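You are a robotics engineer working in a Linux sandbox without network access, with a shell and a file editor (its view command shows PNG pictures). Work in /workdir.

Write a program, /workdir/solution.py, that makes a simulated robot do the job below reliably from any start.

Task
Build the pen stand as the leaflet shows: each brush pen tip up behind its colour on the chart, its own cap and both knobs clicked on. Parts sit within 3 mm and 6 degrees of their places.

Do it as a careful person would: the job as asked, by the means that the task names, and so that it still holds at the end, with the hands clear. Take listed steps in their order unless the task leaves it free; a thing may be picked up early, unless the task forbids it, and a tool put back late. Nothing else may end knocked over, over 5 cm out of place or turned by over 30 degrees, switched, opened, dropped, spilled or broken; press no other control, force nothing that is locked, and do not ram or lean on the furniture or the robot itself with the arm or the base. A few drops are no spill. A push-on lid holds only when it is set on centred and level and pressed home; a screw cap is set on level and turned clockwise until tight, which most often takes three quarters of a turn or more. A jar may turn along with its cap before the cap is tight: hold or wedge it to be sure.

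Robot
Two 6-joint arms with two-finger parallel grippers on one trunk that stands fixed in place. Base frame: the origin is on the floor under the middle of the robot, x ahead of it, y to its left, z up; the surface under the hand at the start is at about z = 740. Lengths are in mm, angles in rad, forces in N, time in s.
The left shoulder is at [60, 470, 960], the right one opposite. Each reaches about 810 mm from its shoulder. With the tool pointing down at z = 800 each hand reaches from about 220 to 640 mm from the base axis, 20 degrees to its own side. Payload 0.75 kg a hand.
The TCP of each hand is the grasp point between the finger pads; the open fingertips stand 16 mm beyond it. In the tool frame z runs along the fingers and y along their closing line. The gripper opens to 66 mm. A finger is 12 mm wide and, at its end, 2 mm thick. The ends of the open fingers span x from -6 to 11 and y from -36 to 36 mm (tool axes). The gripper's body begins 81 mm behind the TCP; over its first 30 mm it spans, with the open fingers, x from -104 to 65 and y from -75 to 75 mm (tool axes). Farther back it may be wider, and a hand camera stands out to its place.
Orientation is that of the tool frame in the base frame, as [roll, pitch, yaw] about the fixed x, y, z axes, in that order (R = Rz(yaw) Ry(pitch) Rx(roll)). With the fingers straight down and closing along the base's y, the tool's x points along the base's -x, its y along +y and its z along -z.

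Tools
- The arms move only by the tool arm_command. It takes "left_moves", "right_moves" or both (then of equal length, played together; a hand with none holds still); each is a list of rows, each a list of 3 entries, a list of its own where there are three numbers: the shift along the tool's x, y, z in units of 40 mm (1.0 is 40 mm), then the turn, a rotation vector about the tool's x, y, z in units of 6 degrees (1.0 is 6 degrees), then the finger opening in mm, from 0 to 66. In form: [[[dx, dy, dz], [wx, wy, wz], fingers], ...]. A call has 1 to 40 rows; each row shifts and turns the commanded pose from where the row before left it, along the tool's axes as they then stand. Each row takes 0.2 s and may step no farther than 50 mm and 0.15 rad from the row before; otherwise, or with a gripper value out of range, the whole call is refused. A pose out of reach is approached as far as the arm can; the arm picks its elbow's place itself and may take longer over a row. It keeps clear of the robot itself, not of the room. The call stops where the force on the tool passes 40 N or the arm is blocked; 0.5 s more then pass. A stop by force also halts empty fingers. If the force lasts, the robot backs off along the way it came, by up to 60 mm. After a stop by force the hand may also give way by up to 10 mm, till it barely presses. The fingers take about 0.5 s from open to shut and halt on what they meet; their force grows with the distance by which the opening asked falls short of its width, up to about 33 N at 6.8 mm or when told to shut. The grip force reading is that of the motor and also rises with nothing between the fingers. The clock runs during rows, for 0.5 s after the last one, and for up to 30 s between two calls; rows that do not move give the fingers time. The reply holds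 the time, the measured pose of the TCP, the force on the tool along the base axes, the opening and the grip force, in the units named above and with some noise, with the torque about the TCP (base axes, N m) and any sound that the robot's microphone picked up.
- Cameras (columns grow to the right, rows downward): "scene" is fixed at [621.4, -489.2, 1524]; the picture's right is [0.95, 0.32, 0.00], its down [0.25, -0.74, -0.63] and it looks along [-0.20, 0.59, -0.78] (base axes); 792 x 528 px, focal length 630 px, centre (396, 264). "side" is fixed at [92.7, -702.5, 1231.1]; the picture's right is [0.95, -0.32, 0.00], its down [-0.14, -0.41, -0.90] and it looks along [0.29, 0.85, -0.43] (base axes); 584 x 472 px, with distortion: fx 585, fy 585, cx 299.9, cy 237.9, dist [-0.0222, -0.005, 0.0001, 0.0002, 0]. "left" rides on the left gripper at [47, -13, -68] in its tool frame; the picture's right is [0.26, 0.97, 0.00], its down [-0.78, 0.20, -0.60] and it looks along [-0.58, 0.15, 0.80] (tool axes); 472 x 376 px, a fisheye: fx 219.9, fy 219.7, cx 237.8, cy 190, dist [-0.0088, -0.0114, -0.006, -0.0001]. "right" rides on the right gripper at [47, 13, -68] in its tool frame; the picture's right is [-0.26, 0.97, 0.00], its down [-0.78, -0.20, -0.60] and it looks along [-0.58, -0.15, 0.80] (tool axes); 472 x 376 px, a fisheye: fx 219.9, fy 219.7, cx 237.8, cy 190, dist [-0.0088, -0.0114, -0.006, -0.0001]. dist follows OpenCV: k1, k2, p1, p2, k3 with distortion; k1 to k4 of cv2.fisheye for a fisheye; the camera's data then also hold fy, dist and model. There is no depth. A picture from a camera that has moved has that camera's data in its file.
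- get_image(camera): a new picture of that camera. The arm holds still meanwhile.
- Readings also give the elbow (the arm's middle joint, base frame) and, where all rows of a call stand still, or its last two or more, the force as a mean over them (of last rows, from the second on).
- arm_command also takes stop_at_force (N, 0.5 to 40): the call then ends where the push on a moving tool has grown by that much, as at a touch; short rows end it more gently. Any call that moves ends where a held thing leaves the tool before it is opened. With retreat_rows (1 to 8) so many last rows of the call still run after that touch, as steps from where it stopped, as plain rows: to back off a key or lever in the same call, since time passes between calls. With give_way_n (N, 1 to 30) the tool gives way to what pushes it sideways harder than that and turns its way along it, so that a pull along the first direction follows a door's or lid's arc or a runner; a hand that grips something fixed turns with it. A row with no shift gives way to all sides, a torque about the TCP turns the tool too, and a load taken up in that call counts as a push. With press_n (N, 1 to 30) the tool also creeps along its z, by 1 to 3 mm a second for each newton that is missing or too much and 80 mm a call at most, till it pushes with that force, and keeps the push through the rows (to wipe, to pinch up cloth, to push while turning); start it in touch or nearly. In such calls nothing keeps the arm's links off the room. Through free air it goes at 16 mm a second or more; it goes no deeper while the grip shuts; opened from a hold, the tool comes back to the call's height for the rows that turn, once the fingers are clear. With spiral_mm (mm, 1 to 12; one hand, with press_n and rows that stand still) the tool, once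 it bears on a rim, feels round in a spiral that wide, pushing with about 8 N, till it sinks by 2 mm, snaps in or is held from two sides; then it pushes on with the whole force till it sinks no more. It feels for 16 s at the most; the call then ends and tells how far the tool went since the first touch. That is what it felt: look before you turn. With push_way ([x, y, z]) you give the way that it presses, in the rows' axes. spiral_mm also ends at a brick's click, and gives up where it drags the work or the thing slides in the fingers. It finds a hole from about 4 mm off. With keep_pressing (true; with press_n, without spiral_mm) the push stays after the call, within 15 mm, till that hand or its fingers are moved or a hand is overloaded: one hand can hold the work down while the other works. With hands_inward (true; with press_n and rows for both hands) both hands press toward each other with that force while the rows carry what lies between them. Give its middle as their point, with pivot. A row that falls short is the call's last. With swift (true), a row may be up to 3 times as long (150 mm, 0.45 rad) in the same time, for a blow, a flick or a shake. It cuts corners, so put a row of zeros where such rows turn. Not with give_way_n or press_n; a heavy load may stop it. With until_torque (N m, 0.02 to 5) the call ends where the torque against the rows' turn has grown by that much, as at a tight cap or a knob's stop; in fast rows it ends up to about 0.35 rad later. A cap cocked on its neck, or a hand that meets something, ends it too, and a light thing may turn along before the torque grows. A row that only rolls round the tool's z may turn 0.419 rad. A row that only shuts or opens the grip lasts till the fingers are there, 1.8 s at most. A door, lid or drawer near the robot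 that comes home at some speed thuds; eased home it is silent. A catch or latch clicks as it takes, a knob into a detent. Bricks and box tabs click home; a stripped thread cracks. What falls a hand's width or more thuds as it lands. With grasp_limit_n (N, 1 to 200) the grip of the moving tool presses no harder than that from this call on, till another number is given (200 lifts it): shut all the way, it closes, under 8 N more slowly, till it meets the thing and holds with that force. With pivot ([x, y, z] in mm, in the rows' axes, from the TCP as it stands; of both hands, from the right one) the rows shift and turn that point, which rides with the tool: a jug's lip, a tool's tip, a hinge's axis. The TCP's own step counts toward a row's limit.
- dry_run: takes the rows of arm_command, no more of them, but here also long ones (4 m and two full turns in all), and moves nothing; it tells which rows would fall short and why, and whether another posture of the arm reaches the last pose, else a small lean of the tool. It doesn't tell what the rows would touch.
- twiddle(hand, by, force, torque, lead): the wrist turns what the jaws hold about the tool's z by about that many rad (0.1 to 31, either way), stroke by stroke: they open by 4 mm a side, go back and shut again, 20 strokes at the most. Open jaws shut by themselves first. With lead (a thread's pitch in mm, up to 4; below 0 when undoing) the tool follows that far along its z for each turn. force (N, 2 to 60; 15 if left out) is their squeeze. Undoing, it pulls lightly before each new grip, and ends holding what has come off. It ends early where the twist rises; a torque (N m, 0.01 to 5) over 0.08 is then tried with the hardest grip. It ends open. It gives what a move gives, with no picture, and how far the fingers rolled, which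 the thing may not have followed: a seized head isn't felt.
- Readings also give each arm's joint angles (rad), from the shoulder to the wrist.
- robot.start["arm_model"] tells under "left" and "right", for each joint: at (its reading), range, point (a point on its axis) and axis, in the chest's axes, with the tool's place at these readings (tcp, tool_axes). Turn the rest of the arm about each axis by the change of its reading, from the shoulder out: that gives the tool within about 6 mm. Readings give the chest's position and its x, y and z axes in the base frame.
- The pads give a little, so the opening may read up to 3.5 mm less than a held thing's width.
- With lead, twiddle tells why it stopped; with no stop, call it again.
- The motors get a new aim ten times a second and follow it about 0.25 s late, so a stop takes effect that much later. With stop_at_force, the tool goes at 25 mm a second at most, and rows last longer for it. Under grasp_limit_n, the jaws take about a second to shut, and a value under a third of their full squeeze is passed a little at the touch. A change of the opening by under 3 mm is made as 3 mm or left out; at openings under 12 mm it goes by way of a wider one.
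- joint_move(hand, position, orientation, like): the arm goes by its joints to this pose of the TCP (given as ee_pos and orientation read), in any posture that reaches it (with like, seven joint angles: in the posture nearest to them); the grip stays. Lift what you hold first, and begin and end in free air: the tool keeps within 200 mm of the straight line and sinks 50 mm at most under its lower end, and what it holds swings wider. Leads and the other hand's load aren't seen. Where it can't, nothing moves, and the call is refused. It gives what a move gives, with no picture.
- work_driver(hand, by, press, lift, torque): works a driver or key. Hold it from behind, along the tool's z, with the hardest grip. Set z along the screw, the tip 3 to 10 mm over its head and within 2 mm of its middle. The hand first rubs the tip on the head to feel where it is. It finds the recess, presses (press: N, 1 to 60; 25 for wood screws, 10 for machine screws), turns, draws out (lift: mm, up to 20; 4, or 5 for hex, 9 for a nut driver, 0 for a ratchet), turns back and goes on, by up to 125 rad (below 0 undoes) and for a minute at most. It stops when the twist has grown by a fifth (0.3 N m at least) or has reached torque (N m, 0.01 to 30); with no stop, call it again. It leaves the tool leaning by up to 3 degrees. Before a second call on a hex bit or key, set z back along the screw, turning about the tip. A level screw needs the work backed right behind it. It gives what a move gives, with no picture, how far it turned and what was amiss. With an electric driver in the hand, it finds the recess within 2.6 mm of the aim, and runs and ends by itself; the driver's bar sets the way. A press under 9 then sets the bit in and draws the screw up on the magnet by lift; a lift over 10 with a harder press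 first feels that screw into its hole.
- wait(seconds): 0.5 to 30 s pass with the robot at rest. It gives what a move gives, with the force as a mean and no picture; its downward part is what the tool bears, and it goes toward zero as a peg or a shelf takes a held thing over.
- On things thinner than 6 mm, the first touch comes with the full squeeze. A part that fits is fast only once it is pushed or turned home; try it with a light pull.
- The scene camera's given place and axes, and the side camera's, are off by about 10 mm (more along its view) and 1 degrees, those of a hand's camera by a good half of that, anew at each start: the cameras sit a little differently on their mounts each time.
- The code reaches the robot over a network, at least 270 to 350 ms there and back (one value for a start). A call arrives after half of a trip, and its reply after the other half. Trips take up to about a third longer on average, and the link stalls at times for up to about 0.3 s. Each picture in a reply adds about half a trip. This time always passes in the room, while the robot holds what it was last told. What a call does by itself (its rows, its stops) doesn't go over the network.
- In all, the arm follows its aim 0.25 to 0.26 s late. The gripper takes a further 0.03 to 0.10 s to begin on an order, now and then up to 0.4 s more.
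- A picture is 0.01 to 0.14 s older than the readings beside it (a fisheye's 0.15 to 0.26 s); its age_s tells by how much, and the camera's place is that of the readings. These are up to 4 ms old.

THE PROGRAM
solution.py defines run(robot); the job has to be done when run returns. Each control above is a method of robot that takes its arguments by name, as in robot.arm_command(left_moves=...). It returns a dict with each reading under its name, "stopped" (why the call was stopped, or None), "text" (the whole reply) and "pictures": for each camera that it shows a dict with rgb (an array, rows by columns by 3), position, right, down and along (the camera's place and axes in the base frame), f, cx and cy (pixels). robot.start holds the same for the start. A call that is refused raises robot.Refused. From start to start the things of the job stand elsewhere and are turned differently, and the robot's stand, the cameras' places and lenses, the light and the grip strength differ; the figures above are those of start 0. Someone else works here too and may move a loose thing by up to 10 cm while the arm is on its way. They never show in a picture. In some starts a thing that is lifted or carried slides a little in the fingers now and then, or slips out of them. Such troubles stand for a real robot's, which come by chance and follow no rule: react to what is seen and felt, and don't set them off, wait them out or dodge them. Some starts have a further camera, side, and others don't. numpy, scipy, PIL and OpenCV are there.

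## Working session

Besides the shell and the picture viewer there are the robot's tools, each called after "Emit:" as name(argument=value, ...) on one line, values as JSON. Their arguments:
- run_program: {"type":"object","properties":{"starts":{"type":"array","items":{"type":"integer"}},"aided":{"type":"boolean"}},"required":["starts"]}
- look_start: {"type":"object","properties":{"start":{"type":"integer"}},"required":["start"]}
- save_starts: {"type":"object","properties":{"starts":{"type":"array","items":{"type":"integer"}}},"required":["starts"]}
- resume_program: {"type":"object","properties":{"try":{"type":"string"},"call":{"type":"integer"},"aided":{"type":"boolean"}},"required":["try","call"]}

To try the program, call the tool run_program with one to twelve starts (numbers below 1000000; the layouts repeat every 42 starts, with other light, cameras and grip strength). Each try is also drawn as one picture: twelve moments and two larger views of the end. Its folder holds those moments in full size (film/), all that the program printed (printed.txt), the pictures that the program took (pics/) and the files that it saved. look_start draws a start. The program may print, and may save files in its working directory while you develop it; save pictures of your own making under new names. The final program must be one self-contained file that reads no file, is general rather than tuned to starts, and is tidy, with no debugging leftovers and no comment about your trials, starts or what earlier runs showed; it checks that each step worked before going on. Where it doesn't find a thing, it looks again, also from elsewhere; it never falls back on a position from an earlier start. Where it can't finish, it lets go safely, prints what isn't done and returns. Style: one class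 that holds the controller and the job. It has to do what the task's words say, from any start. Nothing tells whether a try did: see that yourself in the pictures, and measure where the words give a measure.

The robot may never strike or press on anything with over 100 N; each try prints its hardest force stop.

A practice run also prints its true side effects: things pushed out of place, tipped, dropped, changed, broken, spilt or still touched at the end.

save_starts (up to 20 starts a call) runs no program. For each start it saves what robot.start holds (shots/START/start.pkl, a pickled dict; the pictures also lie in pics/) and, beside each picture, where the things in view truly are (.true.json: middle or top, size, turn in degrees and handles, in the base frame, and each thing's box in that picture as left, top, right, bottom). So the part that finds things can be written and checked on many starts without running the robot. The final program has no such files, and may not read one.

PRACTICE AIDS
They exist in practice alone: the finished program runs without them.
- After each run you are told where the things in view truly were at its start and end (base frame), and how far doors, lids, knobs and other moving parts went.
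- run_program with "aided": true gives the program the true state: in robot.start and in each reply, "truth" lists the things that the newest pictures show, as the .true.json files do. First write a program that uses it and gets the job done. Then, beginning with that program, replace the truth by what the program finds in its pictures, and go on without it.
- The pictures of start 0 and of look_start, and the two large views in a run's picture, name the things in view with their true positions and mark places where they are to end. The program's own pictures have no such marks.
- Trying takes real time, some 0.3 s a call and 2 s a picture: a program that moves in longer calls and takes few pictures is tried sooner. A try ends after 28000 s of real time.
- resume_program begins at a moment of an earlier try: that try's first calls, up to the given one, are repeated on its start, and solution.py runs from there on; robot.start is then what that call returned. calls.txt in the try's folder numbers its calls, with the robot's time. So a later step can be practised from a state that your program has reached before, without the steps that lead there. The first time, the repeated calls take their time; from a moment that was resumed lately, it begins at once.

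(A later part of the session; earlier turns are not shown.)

```bash
cd /workdir; cat src/e_motion.py src/f_find.py
```

```text
    # ------------------------------------------------------------ moving

    def order(self, hand, aims, pace=35.0, **options):
        """Leads the motors' aim through joint angles. Gives why it stopped, if it did."""
        arm = self.arms[hand]
        rows, trail = [], [arm.aim]
        for aim in aims:
            for q in subdivided(hand, trail[-1], aim, pace):
                step = between(forward(hand, trail[-1]), forward(hand, q))
                rows.append([list(step[:3] / 40), list(np.degrees(step[3:]) / 6), arm.opening])
                trail.append(q)
        for first in range(0, len(rows), 40):
            self.reading = self.robot.arm_command(**{hand + "_moves": rows[first:first + 40]},
                                                  **options)
            self.adopt(self.reading)
            self.clicked |= any(sound in str(self.reading.get("heard")) for sound in ("snap", "click"))
            if self.reading["stopped"] or "press_n" in options:
                arm.aim, arm.more_play = arm.q, 0.5 * arm.more_play
                return self.reading["stopped"]
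        arm.aim = trail[-1]
        return None

    def aims(self, hand, path):
        """Aims past each of these true joint angles by what sag and friction take.

        Also gives the way that each joint turns last.
        """
        arm = self.arms[hand]
        q, aims, way = arm.q, [], np.zeros(6)
        for goal in path:
            change, q = goal - arm.offsets - q, goal - arm.offsets
            way = np.where(abs(change) > 0.0005, np.sign(change), way)
            ahead, back = play(hand, q) + arm.more_play
            aims.append(q - np.select([way > 0, way < 0], [ahead, back], (ahead + back) / 2))
        return aims, way

    def follow(self, hand, path, pace=35.0, learn=False):
        """Goes through true joint angles, and may learn from where the arm comes to rest."""
        arm = self.arms[hand]
        aims, way = self.aims(hand, path)
        if self.order(hand, aims + aims[-1:], pace):
            raise Lost(arm.holds) if arm.holds and not self.gripping(hand) else Blocked(hand)
        if learn:
            gains = np.where([way > 0, way < 0], 0.45, 0.2) * abs(way)
            arm.more_play += gains * np.clip(self.posture(hand) - path[-1], -0.015, 0.015)
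        else:
            arm.more_play *= 0.8 if pace > 20 else 1

    def posture(self, hand):
        return self.arms[hand].q + self.arms[hand].offsets

    def glide(self, hand, goal, pace=10.0, learn=True):
        """Takes the tool straight to a pose."""
        tool = self.arms[hand].tool
        start, path = self.pose(tool), [self.posture(hand)]
        step = between(start, goal)
        count = int(max(abs(step / spread(pace, 3)))) + 1
        for k in range(1, count + 1):
            path.append(approach(hand, path[-1], start @ motion(step * k / count) @ inv(tool.local)))
        self.follow(hand, path[1:], 1.3 * pace + 8, learn)

    def steer(self, hand, node, goal, tolerance):
        """Brings the tool, or what it holds, to a pose. Gives by how much it is still off."""
        off = between(goal, self.pose(node))
        stalls = 0
        for _ in range(7):
            if (abs(off) < tolerance).all() or stalls > 6:
                break
            self.glide(hand, goal @ self.relation(node, self.arms[hand].tool)[0], 6)
            last, off = off, between(goal, self.pose(node))
            stalls += norm(off[:3]) * (norm((off - last)[:3]) < max(0.6, norm(off[:3]) / 3))
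        return off

    def pressing(self, hand, force):
        """The aim past where the soft joints are that presses down, and what friction adds."""
        arm, q = self.arms[hand], self.posture(hand)
        torques = jacobian(hand, q)[:3].T @ forward(hand, q)[2, :3] * -force
        ahead, back = play(hand, q) + arm.more_play
        return (arm.q - (ahead + back) / 2 + torques / STIFFNESS,
                np.tanh(torques / 500) * (back - ahead) / 2)

    def push(self, hand, force):
        """Presses straight down on what the tool touches."""
        slack, full = self.pressing(hand, 0)[0], sum(self.pressing(hand, force))
        self.order(hand, [*np.linspace(slack, full, 7), full, full,
                          *np.linspace(full, slack, 4)[:3]])
        self.order(hand, [self.pressing(hand, 3)[0]] * 2)

    def set_fingers(self, hand, opening, squeeze=200):
        arm = self.arms[hand]
        arm.opening = float(opening)
        self.order(hand, [arm.aim + 1e-5] * 4, grasp_limit_n=squeeze)

    def anchor(self, hand):
        """Gives the motors a known aim again: where the arm is."""
        arm = self.arms[hand]
        tool, arm.aim = forward(hand, arm.q), arm.q
        self.reading = self.robot.joint_move(
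            hand=hand, position=tool[:3, 3].tolist(), like=np.insert(arm.q, 2, 0).tolist(),
            orientation=Rotation.from_matrix(tool[:3, :3]).as_euler("xyz").tolist())
        self.adopt(self.reading)

    def surroundings(self, hand, but=()):
        """All that a hand and its load must keep off."""
        arm = self.arms[hand]
        return gather(self.solids(but=[arm.tool, arm.holds, *but]) + self.furniture)

    def moving_solid(self, hand):
        arm = self.arms[hand]
        load = [(arm.holds.shape.solid, arm.holds.local)] if arm.holds else []
        return gather([(gripper(round(max(arm.width, arm.opening))), np.eye(4))] + load)

    def raised(self, hand, q, height):
        """A posture with the tool higher up, and drawn in where the reach ends."""
        tool = shift(z=height) @ forward(hand, q)
        wrist = apply(tool, (0, 0, -WRIST_TO_TCP)) - shoulder(hand)
        flat = np.hypot(*wrist[:2])
        room = np.sqrt(max((REACH - 10) ** 2 - wrist[2] ** 2, 0))
        higher = inverse(hand, shift(*wrist[:2] * min(room / flat - 1, 0)) @ tool)
        if higher is None or abs(higher - q).max() > 1:
            return q - (0, height / 500, 0, 0, 0, 0)
        return higher

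    def route(self, hand, goal):
        """A way through joint angles that keeps off everything, or None."""
        start, body, scene = self.posture(hand), self.moving_solid(hand), self.surroundings(hand)
        ends = [forward(hand, q) for q in (start, goal)]
        near = [clearance(body, end, scene) - 1.5 for end in ends]

        @lru_cache(maxsize=None)
        def margin(a, b):
            """The least gap along a leg, but for the stretches that leave a tight end."""
            least = np.inf
            for q in subdivided(hand, np.array(a), np.array(b), 18):
                tool = forward(hand, q)
                gap = clearance(body, tool, scene)
                if gap < min(there + max(0.1, 0.1 - there / 40) * norm((tool - end)[:3, 3])
                             for there, end in zip(near, ends)):
                    least = min(least, gap)
                if least < 4:
                    break
            return least

        ladders = [[q] + [self.raised(hand, q, height) for height in (40, 90, 160, 240)]
                   for q in (start, goal)]
        rungs = sorted(product(range(5), repeat=2), key=sum)
        for needed, detour, (up, down) in product((18, 10, 4), ([], [rest_posture(hand)]), rungs):
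            path = ladders[0][:up + 1] + detour + ladders[1][down::-1]
            if all(margin(tuple(a), tuple(b)) >= needed for a, b in zip(path, path[1:])):
                return [q for last, q in zip(path, path[1:]) if abs(q - last).max() > 1e-4]
        return None

    def travel(self, hand, goal):
        """Goes to a posture through free air, after the other hand has made way if need be."""
        path = self.route(hand, goal)
        if path is None and abs(self.posture(OTHER[hand]) - rest_posture(OTHER[hand])).max() > 0.1:
            aside = self.route(OTHER[hand], rest_posture(OTHER[hand]))
            if aside:
                self.follow(OTHER[hand], aside)
                path = self.route(hand, goal)
        if path is None:
            raise Trouble(f"no free way for the {hand} hand")
        if path:
            self.follow(hand, path)
        if self.strayed(hand, goal) > 1:
            self.anchor(hand)
            self.follow(hand, [goal], 12, learn=True)
            if self.strayed(hand, goal) > 2:
                self.anchor(hand)
                raise Blocked(hand)

    def strayed(self, hand, goal):
        """How far an arm is off a posture, against what friction may account for."""
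        off = between(forward(hand, goal), forward(hand, self.posture(hand)))
        return max(norm(off[:3]) / 14, norm(off[3:]) / radians(3))

    def rise(self, hand, least):
        """Lifts a hand by at least so much, and till it and its load are above the racks."""
        tool = self.pose(self.arms[hand].tool)
        lowest = apply(tool, self.moving_solid(hand).cloud)[:, 2].min()
        self.glide(hand, shift(z=max(least, TABLE + 45 - lowest)) @ tool, learn=False)

    def rest(self, hand):
        if abs(self.posture(hand) - rest_posture(hand)).max() > 0.1:
            self.travel(hand, rest_posture(hand))

    # ------------------------------------------------------------ choosing where to look from

    def gaze(self, hand, point, heading, lean, roll, reach):
        """The tool's pose that has a point this far off, in the free part of the picture."""
        ahead = apply(self.arms[hand].camera.local, reach * unit(np.array([0, -0.4, 1])))
        return shift(*point) @ pointing(heading, lean, roll) @ shift(*-ahead)

    def vantage(self, hand, point, nodes, doubt, reaches, rolls=(0,), keep_off=(),
                limit=np.inf):
        """The posture from which a picture of these nodes leaves the least doubt, or None."""
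        arm, belief, start = self.arms[hand], self.belief(), self.posture(hand)
        body = self.moving_solid(hand)
        scene = gather([(self.surroundings(hand), np.eye(4)), *keep_off])
        view = Record(hand=hand, lens=self.lenses[hand], rgb=self.lenses[hand]["rgb"])
        toward = np.degrees(np.arctan2(*(point - shoulder(hand))[1::-1]))
        best, least = None, limit
        for swing, lean, roll in product(range(-90, 91, 30), (10, 30, 48, 64), rolls):
            for reach in reaches:
                tool = self.gaze(hand, point, toward + swing, lean, roll, reach)
                q = inverse(hand, tool)
                if (q is not None and apply(tool, body.cloud)[:, 2].min() > TABLE + 55
                        and clearance(body, tool, scene) > 22):
                    break
            else:
                continue
            self.suppose(hand, q - arm.offsets)
            for node in nodes:
                pose, rows = self.relation(arm.camera, node)
                edges = self.outline(view, node, pose)
                if edges:
                    design = design_matrix(edges, *imaged(view, edges, pose))
                    self.narrow(rows, information(design, 0.5 * edges.worth))
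            cost = doubt() + 0.08 * abs(q - start).max()
            self.believe(belief)
            if cost < least:
                best, least = q, cost
        return best

    # ------------------------------------------------------------ finding things

    def overview(self, hand, x, y, reach=270):
        """A picture from high above a place on the table, or as near to that as the arm gets."""
        for point in np.linspace((x, y, TABLE), (420, -250 * SIDE[hand], TABLE), 12):
            heading = np.degrees(np.arctan2(*(point - shoulder(hand))[1::-1])) / 2
            for lean in range(0, 60, 8):
                q = inverse(hand, self.gaze(hand, point, heading, lean, 0, reach), REACH - 25)
                if q is not None and self.route(hand, q) is not None:
                    self.travel(hand, q)
                    return self.take_view(hand)
        raise Trouble(f"the {hand} hand cannot look there")

    def rematch(self, view, node, enough=0.55):
        """Fits a node to an earlier picture."""
        self.adopt(view.reading)
        share = self.match(view, node, enough)
        view.pose = self.pose(self.arms[view.hand].camera)
        return share

    def survey(self):
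        """Pictures of the whole table."""
        views = []
        for hand in sorted(HANDS, key=lambda hand: abs(self.pose(self.arms[hand].tool)[1, 3])):
            self.rest(OTHER[hand])
            for x, y in ((620, 100), (470, 70), (310, 90), (310, 320), (470, 330), (620, 330)):
                views.append(self.overview(hand, x, -SIDE[hand] * y))
        return views

    def fit_fingers(self, hand, views):
        """Places a camera by its own fingers, which are dark and steady in all its pictures."""
        pictures = [self.lenses[hand]["rgb"]] + [view.lens["rgb"] for view in views if view.hand == hand]
        level, change = np.mean(pictures, 0), 3 * np.std(pictures, 0)
        for enough, mix in product((0.96, 0.92, 0.85, 0.7), (0.5, 1, 0)):
            blend = {**self.lenses[hand], "rgb": mix * change + (1 - mix) * level}
            view = self.new_view(hand, blend, self.reading)
            if (self.match(view, self.arms[hand].tool, enough) or 0) >= enough:
                return

    def find_foot(self, views):
        """Looks for the foot picture by picture, as these do not agree before calibration."""
        results = []
        for view in views:
            self.adopt(self.prepare(view).reading)
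            before = self.belief()
            guesses = candidates(FOOT, [view], (480, 40), 1500, self.racked)
            for (_, pose), flip in product(guesses[:2], (0, 1)):
                guess = pose @ turn("z", flip * np.pi) @ shift(y=-2 * ROW_Y * flip)
                self.assume(self.foot, None, guess, spread((14, 14, 0.5), (0.2, 0.2, 3)))
                share = self.match(view, self.foot, 0.85) or 0
                pose, _ = self.relation(self.arms[view.hand].camera, self.foot)
                edges = self.outline(view, self.foot, pose)
                if share >= 0.85 and edges and len(edges.points) > 200:
                    results.append((share, self.belief()))
                self.believe(before)
            if results and max(share for share, _ in results) > 0.97:
                break
        if results:
            self.believe(max(results, key=lambda result: result[0])[1])
        self.adopt(self.reading)
        return bool(results)

    def calibrate(self):
        """Surveys the table, and learns the robot's errors from its fingers and from the foot."""
        views = self.survey()
        for hand in HANDS:
            self.fit_fingers(hand, views)
        unknown = self.cov.copy()
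        if not self.find_foot(views[7:8] + views[1:2] + views):
            for hand, x, y in product(HANDS, (400, 540), (-100, 30, 160)):
                self.rest(OTHER[hand])
                if self.find_foot([self.overview(hand, x, y, 240)]):
                    break
            else:
                raise Trouble("the foot is not to be seen")
        for view in sorted(views, key=lambda view: norm((view.pose - self.foot.local)[:3, 3])):
            self.rematch(view, self.foot, 0.95)
        self.adopt(self.reading)
        close = []
        for hand in (views[-1].hand, views[0].hand):
            at = self.arms[hand].joints.at
            self.rest(OTHER[hand])
            for reach in (240, 200, 170, 170):
                q = self.vantage(hand, self.pose(self.foot)[:3, 3], [self.foot],
                                 lambda: np.linalg.slogdet(self.cov[at, at])[1],
                                 (reach, reach + 60), rolls=(-70, 0, 70))
                if q is not None:
                    self.travel(hand, q)
                    close.append(self.take_view(hand))
                    self.match(close[-1], self.foot, 0.8)
        # A second pass, starting near the answer, is free of the first one's rough guesses.
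        self.cov = unknown
        self.loosen(self.foot, spread((20, 20, 0.5), (0.2, 0.2, 4)))
        for view in close + views:
            self.rematch(view, self.foot, 0.8)
        return [self.prepare(view) for view in views]

    def verify(self, part, pose, views, unevenness):
        """Fits a part that rests near a pose to the nearest pictures. Gives how well they agree."""
        error = resting_error(part.shape, pose, 3 + unevenness / 2, 4 + unevenness, unevenness)
        self.assume(part, None, pose, error)
        shares = []
        for view in sorted(views, key=lambda view: norm(view.pose[:3, 3] - self.middle(part))):
            share = self.rematch(view, part, 0.6)
            shares += [] if share is None else [share]
            if len(shares) == (4 if max(shares, default=0) > 0.55 else 2):
                break
        return sum(sorted(shares)[-3:]) / (min(len(shares), 3) + 0.2)

    def missed(self, part):
        """How often a part was reached for in vain at the pose that it now seems to have."""
        middle, pose = part.shape.solid.cloud.mean(0), self.pose(part)
        return sum(norm(apply(miss - pose, middle)) < 7 and miss[:3, 2] @ pose[:3, 2] > 0.8
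                   for miss in part.misses)

    def forget(self, part):
        part.last = self.middle(part)[:2]
        part.parent = part.local = None

    def find(self, part, views, near, roam=1500, unevenness=0.4):
        """Searches pictures for a part that lies or stands somewhere, likely near a place.

        Gives how convincing the best find is, or 0 if there is none.
        """
        shape, part.parent, part.local = part.shape, None, None
        others, before, results = gather(self.solids()), self.belief(), []

        def overlap(pose):
            return -distance(apply(pose, shape.solid.cloud), others).min()

        for score, guess in candidates(shape, views, near, roam, self.racked)[:70]:
            if len(results) >= 26 or any(0.95 + score / 2 < result[0] for result in results):
                break
            score -= resemblance(shape, guess, views)
            for pose in ways_round(shape, guess) if overlap(guess) < 5 + unevenness / 2 else ():
                agreement = self.verify(part, pose, views, unevenness)
                colours = score + resemblance(shape, part.local, views)
                doubts = 0.15 * self.missed(part) + 0.05 * max(overlap(part.local) - 2, 0)
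                fits = agreement > 0.7 and distance([self.middle(part)], others)[0] > 2
                results.append((fits * (agreement + colours / 2 - doubts), self.belief()))
                self.believe(before)
        quality, belief = max([(0, before)] + results, key=lambda result: result[0])
        self.believe(belief)
        self.adopt(self.reading)
        self.results = results
        # The odds that a cap's open end is where it is thought to be: sure on a peg.
        part.odds = float(quality > 0 and part.local[2, 2] > 0.9 and part.local[2, 3] > TABLE + 5)
        return quality
```

```bash
cd /workdir; cat src/g_plan.py; cat dev/exp.py
```

```text
    # ------------------------------------------------------------ planning

    def station(self, shape, pose, entry=0.0, tilts=(0,), spins=None):
        """A place for a part, with the turns from there that serve as well."""
        angles = range(0, 360, 15 if shape.round else 180 if shape is DECK else 360)
        spins = spins or [turn("z", radians(angle)) for angle in angles]
        return Record(pose=pose, on_foot=inv(self.pose(self.foot)) @ pose, entry=entry, holds={},
                      shape=shape, turns=list(product(spins, tilts)))

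    @staticmethod
    def too_low(station, grip_pose):
        """Whether the fingers on a pillar would reach the foot before its shoulder does."""
        return (station.shape is PILLAR and station.entry and station.pose[2, 2] > 0.9
                and apply(grip_pose, gripper(18, False).cloud)[:, 2].min() < PEG_LENGTH + 0.5)

    def holds(self, station, hand, grip):
        """The ways for a hand to have a grip on a part at a station, the handiest first."""
        if (hand, grip) not in station.holds:
            found = station.holds[hand, grip] = []
            for spin, tilt in () if self.too_low(station, grip.pose) else station.turns:
                tool = station.pose @ spin @ grip.pose
                if tilt:
                    pivot = frame(station.pose[:3, :3], apply(tool, (0, 0, 10)))
                    tool = pivot @ turn("x", radians(tilt)) @ inv(pivot) @ tool
                handy = tool[2, 2] < 0.1 + grip.slack / 10 and spin[2, 0] * grip.pose[0, 3] <= 0
                q = inverse(hand, tool, REACH + grip.slack) if handy else None
                if q is not None:
                    # The straighter the elbow, the less steady the aim.
                    cost = (0.11 / np.sin((q[2] - ELBOW_BEND) / 2) ** 2 + np.exp((0.4 - q[4]) / 0.15)
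                            + np.exp((q[4] - 2.1) / 0.1) + np.exp((q[1] - 1.21) / 0.008)
                            + 0.1 * (q[3] ** 2 + q[5] ** 2)
                            + (1 + tool[2, 2]) + tilt ** 2 / 40 + (spin[2, 0] / 0.08) ** 2)
                    cost += sum(5 * np.exp(-norm(between(failed.tool, tool) / spread(40, 25)) ** 2)
                                for failed in self.shunned if failed.hand == hand)
                    found.append(Record(hand=hand, grip=grip, station=station, spin=spin,
                                        tool=tool, q=q, cost=cost, gape=None,
                                        on_part=inv(station.pose) @ tool))
            found.sort(key=lambda hold: hold.cost)
        return station.holds[hand, grip]

    @staticmethod
    def backed_off(tool, way):
        """The tool's pose on its way from a hold: back along its fingers and upward."""
        return shift(*way * unit((0, 0, 0.6) - tool[:3, 2])) @ tool

    def check_room(self, hold, scene):
        """Chooses how wide the fingers open for a hold, and adds what tightness costs."""
        grip, entry = hold.grip, hold.station.entry
        tools = [hold.tool, self.backed_off(hold.tool, 15), self.backed_off(hold.tool, 55),
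                 shift(z=entry / 2 + 8) @ hold.tool, shift(z=entry + 25) @ hold.tool]
        hold.gape, cost = 0, np.inf
        postures = [inverse(hold.hand, tool, REACH + 4 + grip.slack) for tool in tools]
        if all(q is not None and abs(q - hold.q).max() < 1.2 for q in postures):
            body = gather([(gripper(grip.width + 8, fingers=False), np.eye(4))])
            room = min(clearance(body, tool, scene) for tool in tools)
            # Where a hand has been held up before, narrower fingers may get through.
            for gape in (16, 10, 6)[self.stalls % 3:] if room > 4 - grip.slack else ():
                fingers = gather([(gripper(grip.width + gape, False), np.eye(4))])
                gap = min(clearance(fingers, tool, scene) for tool in tools)
                price = 6 / gape + np.exp((8 - room) / 4) + 1.5 * np.exp(-gap / 1.2)
                if gap > -1 - grip.slack and price < cost:
                    hold.gape, cost = gape, price
        hold.cost += cost

    def best_hold(self, station, hand, grip, scene, limit):
        best = None
        for hold in self.holds(station, hand, grip):
            if hold.gape is None and hold.cost < limit:
                self.check_room(hold, scene)
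            if hold.cost < limit:
                best, limit = hold, hold.cost
        return best

    def best_leg(self, stations, options, scene):
        """The hand and grip that best serve at all these stations: their cost, and the holds."""
        bounds = [(grip.cost + sum(min((hold.cost for hold in self.holds(station, hand, grip)),
                                       default=np.inf) for station in stations), hand, grip)
                  for hand, grip in options]
        best, limit = [], 40.0
        for bound, hand, grip in sorted(bounds, key=lambda entry: entry[0]):
            holds, cost = [], grip.cost
            for station in stations if bound < limit else ():
                hold = self.best_hold(station, hand, grip, scene, limit - cost)
                if not hold:
                    break
                holds, cost = holds + [hold], cost + hold.cost
            if len(holds) == len(stations):
                best, limit = holds, cost
        return (limit if best else np.inf), best

    def as_held(self, hand):
        arm = self.arms[hand]
        return [(hand, Record(pose=inv(arm.holds.local), width=arm.grip.width, cost=0, slack=3))]

    def stopovers(self, part, scene):
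        """Places between the arms where a part can wait for another grip, with what that costs."""
        stops = [(station, 4) for station in self.free_places(part.shape, part.shape.stopovers, scene)]
        if part in self.pillars:
            holes = [self.pose(self.foot) @ shift(x, ROW_Y, -PEG_LENGTH) for x in PEN_X[1::2]]
            return ([(self.station(PILLAR, hole, PEG_LENGTH), 4) for hole in holes]
                    + [(station, 12) for station, _ in stops])
        return stops

    def free_places(self, shape, rests, scene):
        """Stations on the bare table before the foot, for each of these ways to rest there."""
        x, y = self.foot.local[:2, 3]
        spots = np.array(list(product(x + np.arange(-220, -50, 12), y + np.arange(-270, 100, 12),
                                      [TABLE + 4])))
        stations = []
        for rest in rests:
            body = apply(rest, shape.solid.cloud)[::9] * (1, 1, 0)
            room = np.min([np.minimum(distance(spots + at, scene), 30) for at in body], 0)
            room[spots[:, 0] + body[:, 0].min() < x - 235] = 0
            worth = room - 0.1 * np.hypot(spots[:, 0] - 200, 1.5 * spots[:, 1])
            for _ in range(2 if len(rests) > 1 else 3):
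                if (room > 12).any():
                    spot = spots[np.argmax(np.where(room > 12, worth, -np.inf))]
                    stations.append(self.station(shape, shift(*spot[:2], TABLE) @ rest))
                    room[norm(spots - spot, axis=1) < 60] = 0
        return stations

    def obstacles(self, part):
        tools = [arm.tool for arm in self.arms.values()]
        return gather(self.solids(but=[part, *tools]) + self.furniture)

    def plan(self, part, goal):
        """The next hold on a part's way to a goal: to take it or, if it is held, to put it."""
        scene, anyhow = self.obstacles(part), list(product(HANDS, part.shape.grips))
        start, choices = [], [anyhow]
        if self.holder(part):
            choices = [self.as_held(self.holder(part))]
        else:
            tilts = (0, -4, 4, -8, 8, -13, 13, -18, 18) if part is self.chart else (0,)
            tilts = tilts[:3] if part.parent else tilts  # more would wedge it in the foot
            lift = max(12, part.shape.entry * (part.parent is self.foot))
            start = [self.station(part.shape, self.pose(part), lift, tilts)]
            choices.append([(hand, Record(**{**vars(grip), "slack": 2})) for hand, grip in anyhow])
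        for options in choices:
            least, best = self.best_leg(start + [goal], options, scene)
            for stop, toll in self.stopovers(part, scene) if least > 14 else ():
                if toll + 4 > least:
                    break
                cost, holds = self.best_leg(start + [stop], options, scene)
                if cost + toll < least:
                    cost += toll + min(self.best_leg([stop, goal], anyhow, scene)[0], 50)
                    if cost < least:
                        least, best = cost, holds
            if best:
                return best[0]
        return None

import sys; sys.path[:0]=['/workdir/dev']
from tap import *
import os
def err(ps,node,goal):
    T=ps.pose(node); e=between(goal,T); return np.r_[T[:3,3]-goal[:3,3],np.degrees(goal[:3,:3]@e[3:])]
def f(x):
    if isinstance(x,np.ndarray): return '['+' '.join(f'{v:.1f}' for v in x.ravel())+']'
    if isinstance(x,float): return f'{x:.2f}'
    return str(x)
class Dev(PenStand):
    base=0; todo=[]; ends=[]
    def n(s): return s.robot.n+s.base
    def log(s,*a): open('notes.txt','a').write(f'[{s.n()}] '+' '.join(map(f,a))+'\n')
    def note(s,tag,*a):
        if tag=='track':
            view,part,marks,fits=a; s.picture(view,[*marks,part]); h=s.holder(part); e=between(inv(s.arms[h].grip.pose),part.local)
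            return s.log(' track',view.hand[0],*[f'{n.name[0]}{r or 0:.2f}' for n,r in s.shown if n is not part],fits,np.r_[e[:3],np.degrees(e[3:])],'doubt',s.doubt(part),'w',s.arms[h].width,s.truth(part))
        if tag=='marks': s.marks=a[0]; return
        if tag=='look':
            s.picture(s.last,a[:1]); return s.log(' look',s.last.hand[0],a[0].name,*[float(x) for x in a[1]],s.truth(a[0]))
        if tag in('above','down','felt','in','pushed'):
            h=s.holder(a[0]); return s.log(' ',tag,err(s,*a),'F',s.force(h))
        if tag=='plan':
            part,hold,fin=a; g=hold.grip.pose
            return s.log('plan',part.name,'put' if s.holder(part) else 'take','GOAL' if fin else '',hold.hand,'grip',np.degrees(np.arccos(-g[2,2])),g[:3,3],'lean',np.degrees(np.arccos(-hold.tool[2,2])),'q',np.degrees(hold.q).round(),'gape',hold.gape,'cost',hold.cost)
        if tag=='seated':
            view,part,fits=a; b=s.belief(); s.believe(fits[0].belief); s.picture(view,[s.foot,part]); t=s.truth(part); s.believe(b)
            return s.log(' seated',view.hand[0],part.name,*[float(x.mean) for x in fits],s.clicked,t)
        if tag=='end':
            view,cap,end,sight=a; s.ends.append((s.n(),cap.name,view.lens,s.relation(s.arms[view.hand].camera,cap)[0],end,sight,s.shown[-1][1],s.pose(cap),s.robot.log[-1][2].get('truth')))
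            return s.log(' end',view.hand[0],cap.name,sight,s.shown[-1][1])
        s.log(tag,*a)
        if tag=='TROUBLE': print(s.n(),str(a[0])[:70])
    def order(s,hand,*a,**k):
        r=super().order(hand,*a,**k)
        t=[l[:90] for l in s.reading['text'].splitlines() if not l.startswith(('left','right','chest','time','stops so'))]
        if t: s.log('   TEXT',t)
        return r
    def truth(s,part):
        T=s.robot.log[-1][2].get('truth') or []; c=apply(s.pose(part),(part.shape.solid.cloud.max(0)+part.shape.solid.cloud.min(0))/2)
        key=part.name.replace(' pen',' brush pen').replace(' cap',' brush pen cap')
        T=[t for t in T if t['name'].endswith(key)]
        if not T: return ''
        t=min(T,key=lambda t:norm(c-t['centre'])); return f"true {[int(v) for v in t['centre']]} t{t.get('tilt')} est {f(c)}"
    def take_view(s,hand):
        s.shown=[]; s.last=super().take_view(hand); s.seen.append((s.n(),hand,s.flat(),{h:(a.width,a.holds and s.nodes.index(a.holds)) for h,a in s.arms.items()})); return s.last
    def flat(s):
        c,n,a=s.belief(); return c.astype('f4'),[(p if p is None or isinstance(p,str) else s.nodes.index(p),l) for p,l in n],a
    def unflat(s,b): s.believe((b[0].astype(float),[(s.nodes[p] if isinstance(p,int) else p,l) for p,l in b[1]],b[2]))
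    def match(s,view,node,*a,**k):
        r=super().match(view,node,*a,**k); s.shown.append((node,r)); return r
    def picture(s,view,nodes):
        im=draw(s,view,nodes); cv2.putText(im,f'{s.n()} {view.hand} '+' '.join(f'{n.name} {x or 0:.2f}' for n,x in s.shown),(5,25),0,.8,(0,255,255),2)
        cv2.imwrite(f'look_{s.n():04d}.jpg',im[...,::-1],[1,80])
    def force(s,h): return np.array(s.reading.get(h+'_mean force') or s.reading[h+'_ft_force'])
    def install(s,part,place):
        if not s.holder(part): s.snaps[s.n()]=s.snapshot(part)
        super().install(part,place); s.log('=== done',part.name,round(s.reading['time']))
    def snapshot(s,part):
        ix=lambda n:n if n is None or isinstance(n,str) else s.nodes.index(n)
        return dict(part=s.nodes.index(part),cov=s.cov.copy(),nodes=[(ix(n.parent),n.local) for n in s.nodes],furniture=s.furniture,
            arms={h:{k:np.copy(v) if isinstance(v,np.ndarray) else v for k,v in vars(a).items() if k in('q','width','opening','offsets','aim','more_play')} for h,a in s.arms.items()},
            lenses=s.lenses,racked=s.racked,kit=s.kit,more=[{k:v for k,v in vars(n).items() if k in('last','misses','source','odds')} for n in s.nodes],steps=[(ix(p),T) for p,T in s.todo])
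    def restore(s,S):
        s.cov=S['cov']; s.furniture=S['furniture']; s.lenses=S['lenses']; s.racked=S.get('racked',None)
        if s.racked is None: s.racked=distance(GRID.reshape(-1, 3) + (0, 0, 3), gather(s.furniture)).reshape(GRID.shape[:2])<10
        for n,(p,l) in zip(s.nodes,S['nodes']): n.parent=s.nodes[p] if isinstance(p,int) else p; n.local=l
        for n,m in zip(s.nodes,S.get('more',())): vars(n).update(m)
        s.kit=S.get('kit')
        if s.kit is None:
            s.furniture=sorted(s.furniture,key=lambda x:len(x[0].planes)!=6); s.kit=np.vstack([s.foot.local[None,:3,3]]+[apply(s.pose(p),p.shape.solid.cloud) for p in s.parts if p.local is not None])
        for n in s.nodes: n.misses=[m for m in n.misses if m.shape==(4,4)]
        for h,a in s.arms.items(): vars(a).update(S['arms'][h])
        s.todo=[(s.nodes[i],T) for i,T in S['steps']]
        return [p for p,_ in s.todo].index(s.nodes[S['part']])
    def carry_out(s,step): super().carry_out(step); return all(p in s.done for p,_ in step if p in(s.deck,*s.pillars))
    def find(s,part,views,*a):
        q=super().find(part,views,*a)
        if s.todo: s.log(' find',part.name,len(views),float(q),*([s.truth(part),'up',part.local[2,2]] if q else []))
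        return q
    def steps(s):
        S=super().steps(); s.todo=sum(S,[]); return S
def main(robot,upto=99,resume=None,hook=None):
    tap=Tap(robot); t0=time.time()
    if resume:
        S=pickle.load(open(f'/workdir/runs/{resume[0]}/snaps.pkl','rb'))[resume[1]]; tap.start={**robot.start,'pictures':S['lenses']}
    ps=Dev(tap); ps.snaps={}; ps.seen=[]; ps.shown=[]
    try:
        if resume: ps.base=resume[1]; k=ps.restore(S)
        elif upto==99: ps.build(); k=99
        else: ps.explore(); ps.steps(); k=0
        if hook: hook(ps)
        for st in ps.todo[k:upto]: ps.carry_out([st])
    except Exception: traceback.print_exc(file=sys.stdout,limit=-3)
    print('calls',tap.n,'real',round(time.time()-t0),'robot',round(tap.spent),'cpu',round(time.process_time()),'MB',resource.getrusage(0).ru_maxrss//1024)
    pickle.dump(ps.snaps,open('snaps.pkl','wb')); tap.dump(base=ps.base,seen=ps.seen,belief=ps.flat(),ends=ps.ends)
```

```bash
cd /workdir; cat src/h_work.py
```

```text
    # ------------------------------------------------------------ taking and putting

    def refit(self, view, node, errors, enough):
        """Fits a node that may have moved since it was seen: by little, or else by more."""
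        before, last, fits = self.belief(), self.pose(node), []
        for k, error in enumerate(errors):
            self.loosen(node, error)
            share, unlikely = self.match(view, node, enough + 0.1 * k), 0.1 * k
            if share is None:
                return None
            if share < enough + unlikely:
                fits.append((share - 1, min(share, enough - 0.01), before))
            elif norm((self.pose(node) - last)[:3, 3]) < 22:
                fits.append((share - unlikely, share, self.belief()))
            self.believe(before)
            if fits and fits[-1][1] > 0.85:
                break
        _, share, belief = max(fits, key=lambda fit: fit[0], default=(0, 0, before))
        self.believe(belief)
        return share

    def sight_landmarks(self, view, but=None):
        """Fits the foot, and the deck that sways on it. Gives if they are where they should be."""
        shares = [self.refit(view, self.foot, (np.zeros(6), spread((3, 3, 0), (0, 0, 1))), 0.65)]
        if self.deck.parent is self.foot and self.deck is not but:
            usual = shift(0, ROW_Y, DECK_Z) @ turn("z", np.pi * (self.deck.local[0, 0] < 0))
            self.fade(self.deck, usual, 0.85, SWAY)
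            shares.append(self.refit(view, self.deck, (np.zeros(6), 3.5 * SWAY), 0.65))
        self.note('marks', shares)
        return shares[0] is None or max(share or 0 for share in shares) > 0.45

    def holder(self, part):
        return next((hand for hand, arm in self.arms.items() if arm.holds is part), None)

    def travel_to(self, hand, tool):
        q = inverse(hand, tool, REACH + 8)
        if q is None:
            raise Trouble(f"the {hand} arm does not reach there")
        self.rest(OTHER[hand])
        self.travel(hand, q)

    def examine(self, part, hand, least):
        """Fits a part that is about to be taken, either way round. Gives the share of its edges."""
        errors = [resting_error(part.shape, self.pose(part), *sizes)
                  for sizes in ((1, 0.7, 0.2), (7, 3, 0.2), (7, 3, 6))]
        view, before, fits = self.take_view(hand), self.belief(), []
        for local in ways_round(part.shape, part.local):
            self.believe(before)
            part.local = local
            fits.append((self.refit(view, part, errors, least), self.belief()))
        if (fits[-1][0] or 0) > max(fits[0][0] or 0, least) + 0.06:
            raise Trouble(f"the {part.name} lies the other way round")
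        self.believe(fits[0][1])
        return fits[0][0]

    def take(self, part, hold):
        """Looks at a part from close by, grips it and lifts it."""
        hand, arm, width = hold.hand, self.arms[hold.hand], hold.grip.width

        def tool(way):
            return self.backed_off(self.pose(part) @ hold.on_part, way)

        arm.opening = min(width + 30, OPEN)
        self.travel_to(hand, tool(55))
        least = 0.45 if part is self.chart else 0.55  # the chart shows edge-on
        shares = [self.examine(part, hand, least)]
        arm.opening = width + hold.gape
        if shares[0] is None or shares[0] >= least:
            self.glide(hand, tool(22), 12)
            shares.append(self.match(self.take_view(hand), part, least))
        shares = [share for share in shares if share is not None]
        self.note('look', part, shares)
        if max(shares, default=0) < least + 0.15 or min(shares) < least:
            part.misses.append(self.pose(part))
            raise Lost(part)
        for way, tolerance in ((22, spread((5, 3, 6), 3)), (0, spread((1.8, 1.5, 1.5), 2))):
            off = self.steer(hand, arm.tool, tool(way), tolerance)
            self.note('off', way, np.r_[off[:3], np.degrees(off[3:])])
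            if (abs(off) > np.maximum(2.2 * tolerance, spread((0, 0.4 * hold.gape, 0), 0))).any():
                self.stalls += 1
                raise Trouble(f"the {hand} hand does not get to the {part.name}")
        self.grasp(part, hold)
        low = self.pose(arm.tool)
        self.rise(hand, hold.station.entry + 8)
        if (self.pose(arm.tool) - low)[2, 3] < 7:
            self.glide(hand, low, learn=False)
            self.release(hand, hold.gape)
            raise Trouble(f"the {part.name} is stuck")
        self.track(hand, landmarks=False)

    def grasp(self, part, hold):
        """Shuts the fingers on a part, which they draw into their middle."""
        arm = self.arms[hold.hand]
        self.set_fingers(hold.hand, 0)
        part.source = self.pose(part)
        held = inv(self.pose(arm.tool)) @ self.pose(part) @ hold.spin
        off = between(inv(hold.grip.pose), held) * (1, 0, 1, 0, 1, 0)
        self.assume(part, arm.tool, inv(hold.grip.pose) @ motion(off), np.zeros(6))
        arm.holds, arm.grip = part, hold.grip
        self.check_grip(hold.hand)
        self.allow_slip(hold.hand, 0.7, 1.0, sideways=0.3)

    def gripping(self, hand):
        arm = self.arms[hand]
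        return max(arm.grip.width - 3.8, 1.2) < arm.width < arm.grip.width + 3

    def check_grip(self, hand):
        if not self.gripping(hand):
            raise Lost(self.arms[hand].holds)

    def allow_slip(self, hand, mm, degrees, sideways=0.05, forced=False):
        """Admits that a held part may have slid or pivoted between the finger pads."""
        part = self.arms[hand].holds
        carry = adjoint(inv(part.local) @ shift(2.5, 0, 8))
        if not forced:  # a stubby part has no lever to pivot by
            degrees *= min(np.ptp(part.shape.solid.cloud, axis=0).max() / 70, 1) ** 2
        error = spread((mm, sideways, mm), (2 * sideways, degrees, 2 * sideways))
        carry[5] *= not part.shape.round
        self.cov[part.at, part.at] += carry @ np.diag(error ** 2) @ carry.T

    def track(self, hand, eye=None, landmarks=True):
        """Measures anew how a part sits in a hand. Gives if the foot is where it should be."""
        part = self.arms[hand].holds
        self.check_grip(hand)
        view = self.take_view(eye or hand)
        sighted = not landmarks or self.sight_landmarks(view)
        before, fits = self.belief(), []
        for mm, degrees, unlikely in ((0.15, 0.25, 0), (2, 0.5, 0.05), (2, 4, 0.12), (7, 12, 0.2)):
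            self.allow_slip(hand, mm, degrees)
            # The chart shows edge-on to its own hand's camera, and is easily mistaken there.
            enough = 0.85 if part is self.chart and eye is None else 0.6 + unlikely
            share = self.match(view, part, enough) or 0
            if share >= enough:
                fits.append((share - unlikely, self.belief()))
            self.believe(before)
            if share > 0.88:
                break
        if fits:
            self.believe(max(fits, key=lambda fit: fit[0])[1])
        elif eye is None:
            self.allow_slip(hand, 1, 2)
        self.note('track', view, part, self.landmarks(), [round(float(f[0]), 2) for f in fits])
        return sighted

    def doubt(self, part):
        """How unsure it is, in mm, where the end of a held part is over the foot."""
        _, rows = self.relation(self.foot, part)
        lever = 0 if part.shape.round else 100
        weights = np.square([1, 1, 0.5, 25, 25 + lever / 3, lever])
        return np.sqrt(np.diag(rows @ self.cov @ rows.T) @ weights)

    def landmarks(self):
        return [node for node in (self.foot, self.deck) if self.foot in (node, node.parent)]

    def watch(self, part, hold):
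        """Has the other hand's camera measure a held part over its place."""
        other = OTHER[hold.hand]
        point = apply(hold.station.pose, (0, 0, hold.station.entry + 15))
        if self.go_to_see(other, point, [part, *self.landmarks()], lambda: 3 * self.doubt(part),
                          (150, 200, 270, 350),
                          keep_off=[(self.moving_solid(hold.hand), hold.tool)]):
            self.track(hold.hand, other)

    def seat_of(self, hold, height=0.0):
        """The pose of a held part at a height over its station, leaning as the deck does."""
        seat = shift(z=height) @ hold.station.on_foot
        if self.deck.parent is self.foot and abs(seat[1, 3] - ROW_Y) < 1:
            x = seat[0, 3]
            sway = np.clip(apply(self.deck.local, (x * self.deck.local[0, 0], 0, 8)) - (x, ROW_Y, 0), -1, 1)
            lean = motion((0, 0, 0, -sway[1] / 50, sway[0] / 50, 0))
            seat = shift(x, ROW_Y) @ lean @ shift(-x, -ROW_Y) @ seat
        return self.pose(self.foot) @ seat @ hold.spin

    def height(self, part, hold):
        """How far the held part still has to go down, where it is gripped."""
        return (self.pose(self.arms[hold.hand].tool) - self.seat_of(hold) @ inv(part.local))[2, 3]

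    def sink(self, part, hold, rims, floor=-6.0):
        """Lowers a held part till it bears on something, by short steps where it may touch."""
        height = self.height(part, hold)
        while height > floor + 1:
            ahead = max([rim for rim in rims if rim < height + 3], default=0)
            goal = max(min(height - 4, ahead + 3), floor)
            self.glide(hold.hand, self.seat_of(hold, goal) @ inv(part.local), 6, learn=False)
            self.note('down', part, self.seat_of(hold))
            last, height = height, self.height(part, hold)
            if last - height < 0.35 * min(last - goal, 4):
                break
        return height

    def put(self, part, hold, fussy=True):
        """Sets a held part into a station and lets go of it."""
        hand, entry = hold.hand, hold.station.entry
        self.loosen(self.foot, spread((0.4, 0.4, 0), (0, 0, 0.1)))
        self.travel_to(hand, self.seat_of(hold, entry + 25) @ inv(part.local))
        if not self.track(hand) and entry:
            raise Lost(self.foot)
        if entry and part in self.caps and part.odds < 1:
            self.orient(part)
        if fussy and abs(between(hold.grip.pose, inv(part.local)) / spread(4, 6)).max() > 1:
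            raise Trouble(f"the {part.name} slid in the fingers")
        self.glide(hand, self.seat_of(hold, entry + 10) @ inv(part.local))
        self.track(hand)
        if entry:
            self.insert(part, hold)
            self.release(hand, hold.gape)
        else:
            self.sink(part, hold, ())
            self.release(hand, hold.gape)
            rest = self.seat_of(hold)
            rest[:2, 3] = part.local[:2, 3]
            self.assume(part, None, rest, resting_error(part.shape, rest, 2, 3))

    def displace(self, part, way):
        """Takes a held part to be farther this way, in the base frame, than the pictures say."""
        part.local = inv(self.pose(part.parent)) @ shift(*way) @ self.pose(part)

    def insert(self, part, hold):
        """Leads a held part into or onto its seat: a pen through the deck, then into the foot."""
        hand, self.clicked = hold.hand, False
        if part in self.pens:
            self.enter(part, hold, hold.station.entry, HOLE_DEPTH + 7, HOLE_DEPTH + 16)
            self.track(hand)
            self.enter(part, hold, HOLE_DEPTH, -6, part.shape.home)
        else:
            floor = 0 if part is self.chart else -6
            self.enter(part, hold, hold.station.entry, floor, part.shape.home)
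        if part is self.chart:  # it is drawn along the slot to the end, and must stay in
            level = min(self.height(part, hold) - 1, 0)
            hold.spin = hold.spin @ shift(-np.sign(hold.spin[2, 0]) * 6.5)
            self.glide(hand, self.seat_of(hold, level) @ inv(part.local), 3, learn=False)
            self.note('down', part, self.seat_of(hold))
            if self.height(part, hold) > 2:
                self.enter(part, hold, hold.station.entry, 0, part.shape.home)
        for force in (12, 18, 24) if part.shape.snap else ():
            if not self.clicked:
                self.push(hand, force)
                self.note('down', part, self.seat_of(hold))
        if self.height(part, hold) > part.shape.home + 3:
            raise Trouble(f"the {part.name} came up again")

    def enter(self, part, hold, rim, floor, home):
        """Lowers a held part from above a rim toward a floor, till it is below a height, home.

        Where it bears on something, it is pressed lightly, lined up anew, or feels round.
        Later tries go beside the seat, first the way that the cameras see worst.
        """
        hand, shape, top = hold.hand, part.shape, rim
        tolerance = spread((0.8, 0.8, 2), (0.9, 0.9, 3 if shape.round else 0.35))

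        def inside():
            return shape.round and self.height(part, hold) < min(shape.rims) - 2.5

        def off_seat():
            return (self.seat_of(hold) - self.pose(part))[:3, 3] * (1, 1, 0)

        for attempt, aside in enumerate([(0, 0)] * 3 + [(0, 1), (0, -1), (1, 0), (-1, 0), (0, 0)]):
            if attempt:
                self.allow_slip(hand, 0.7, 2)
                self.glide(hand, shift(z=6) @ self.pose(self.arms[hand].tool), learn=False)
                self.track(hand)
                if self.too_low(hold.station, inv(part.local)):
                    raise Trouble(f"the {part.name} slid in the fingers")
            if self.doubt(part) > (0.7 if attempt else 1.3):
                self.watch(part, hold)
            if inside():
                aside, rim = off_seat(), 1
            else:
                rows = self.relation(self.foot, part)[1][:2]
                ways = self.pose(part)[:3, :2] @ np.linalg.eigh(rows @ self.cov @ rows.T)[1]
                aside = ways @ aside * (2.2 if shape.round else 1.5)
            self.displace(part, aside)
            self.steer(hand, part, self.seat_of(hold, rim + 4), tolerance)
            self.note('above', part, self.seat_of(hold, rim + 4))
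            height, enough = self.sink(part, hold, shape.rims, floor), max(home, 0.3 + attempt / 5)
            if height > enough:
                # A part that is long below the fingers would pivot in them as it feels round.
                if attempt >= shape.pecks and top < DECK_Z and not inside():
                    self.feel_in(hand)
                    self.note('felt', part, self.seat_of(hold))
                    if shape is PILLAR and attempt < 6:
                        enough = -np.inf  # it may be wedged, and would jump when let go
                else:
                    self.push(hand, 5)
                    self.note('pushed', part, self.seat_of(hold))
                sank, height = height - self.height(part, hold), self.height(part, hold)
                if sank > 2 and shape is not PILLAR:
                    self.displace(part, off_seat() * shape.round * (norm(off_seat()) < 4))
                    height = self.sink(part, hold, shape.rims, floor)
            if height < enough:
                return
            self.displace(part, -aside)
            rim = min(level for level in (*shape.rims, top) if level > min(height - 5, top - 1))
        raise Trouble(f"the {part.name} does not go in")

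    def feel_in(self, hand):
        """Searches round a rim under light pressure till the held part sinks in."""
        arm = self.arms[hand]
        down = -self.pose(arm.tool)[2, :3]
        if not self.order(hand, [arm.aim] * 2, press_n=4, spiral_mm=3, push_way=down.tolist()):
            self.anchor(hand)
        self.loosen(self.foot, spread((0.6, 0.6, 0), (0, 0, 0.2)))
        self.allow_slip(hand, 0.7, 2, forced=True)
        self.track(hand)

    def release(self, hand, gape):
        """Eases the grip so that the part settles, opens the fingers and backs off."""
        arm = self.arms[hand]
        part, pose = arm.holds, self.pose(arm.holds)
        if part not in self.pillars:  # these have to stay pressed home till they are free
            self.set_fingers(hand, 0, 2)
        self.set_fingers(hand, arm.grip.width + gape)
        arm.holds = None
        self.assume(part, None, pose, resting_error(part.shape, pose, 2, 3, 3))
        self.loosen(self.foot, spread((1, 1, 0), (0, 0, 0.3)))
        self.glide(hand, self.backed_off(self.pose(arm.tool), 55), learn=False)

    def nudge(self, part):
        """Gets a part home with shut fingertips. Gives the hand that did so.

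        A knob or a cap is pressed on its top, harder each time, till it clicks.
        The chart is pushed along its slot by its raised end, which then drops in.
        """
        pose, nudges = self.pose(part), part.shape.nudges
        downhill = -np.sign(pose[2, 0])
        if part is self.chart:
            nudges = [nudge for nudge in nudges if nudge.pose[0, 3] * downhill < 0]
        _, holds = self.best_leg([self.station(part.shape, pose)], product(HANDS, nudges),
                                 self.obstacles(part))
        if not holds:
            raise Trouble(f"no finger reaches the {part.name}")
        hand, arm = holds[0].hand, self.arms[holds[0].hand]

        def tool(height, along=0.0):
            return shift(z=height) @ self.pose(part) @ shift(along) @ holds[0].on_part

        arm.opening = 0.0
        self.travel_to(hand, tool(25))
        view = self.take_view(hand)
        self.sight_landmarks(view)
        self.match(view, part)
        if part is self.chart:
            for height in (15, 0):
                self.steer(hand, arm.tool, tool(height), spread(1.8, 3))
            for along in (7, 14):
                self.glide(hand, tool(0, downhill * along), 4)
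                self.note('push', along, between(tool(0), self.pose(arm.tool))[:3])
        else:
            self.steer(hand, arm.tool, tool(5), spread(1.3, 3))
            self.glide(hand, tool(-2), 4, learn=False)
            for force in (14, 20, 26):
                if not self.clicked:
                    self.push(hand, force)
                    self.note('push', force, self.clicked, between(tool(0), self.pose(arm.tool))[:3])
        self.rise(hand, 30)
        self.loosen(self.foot, spread((1, 1, 0), (0, 0, 0.3)))
        return hand
```

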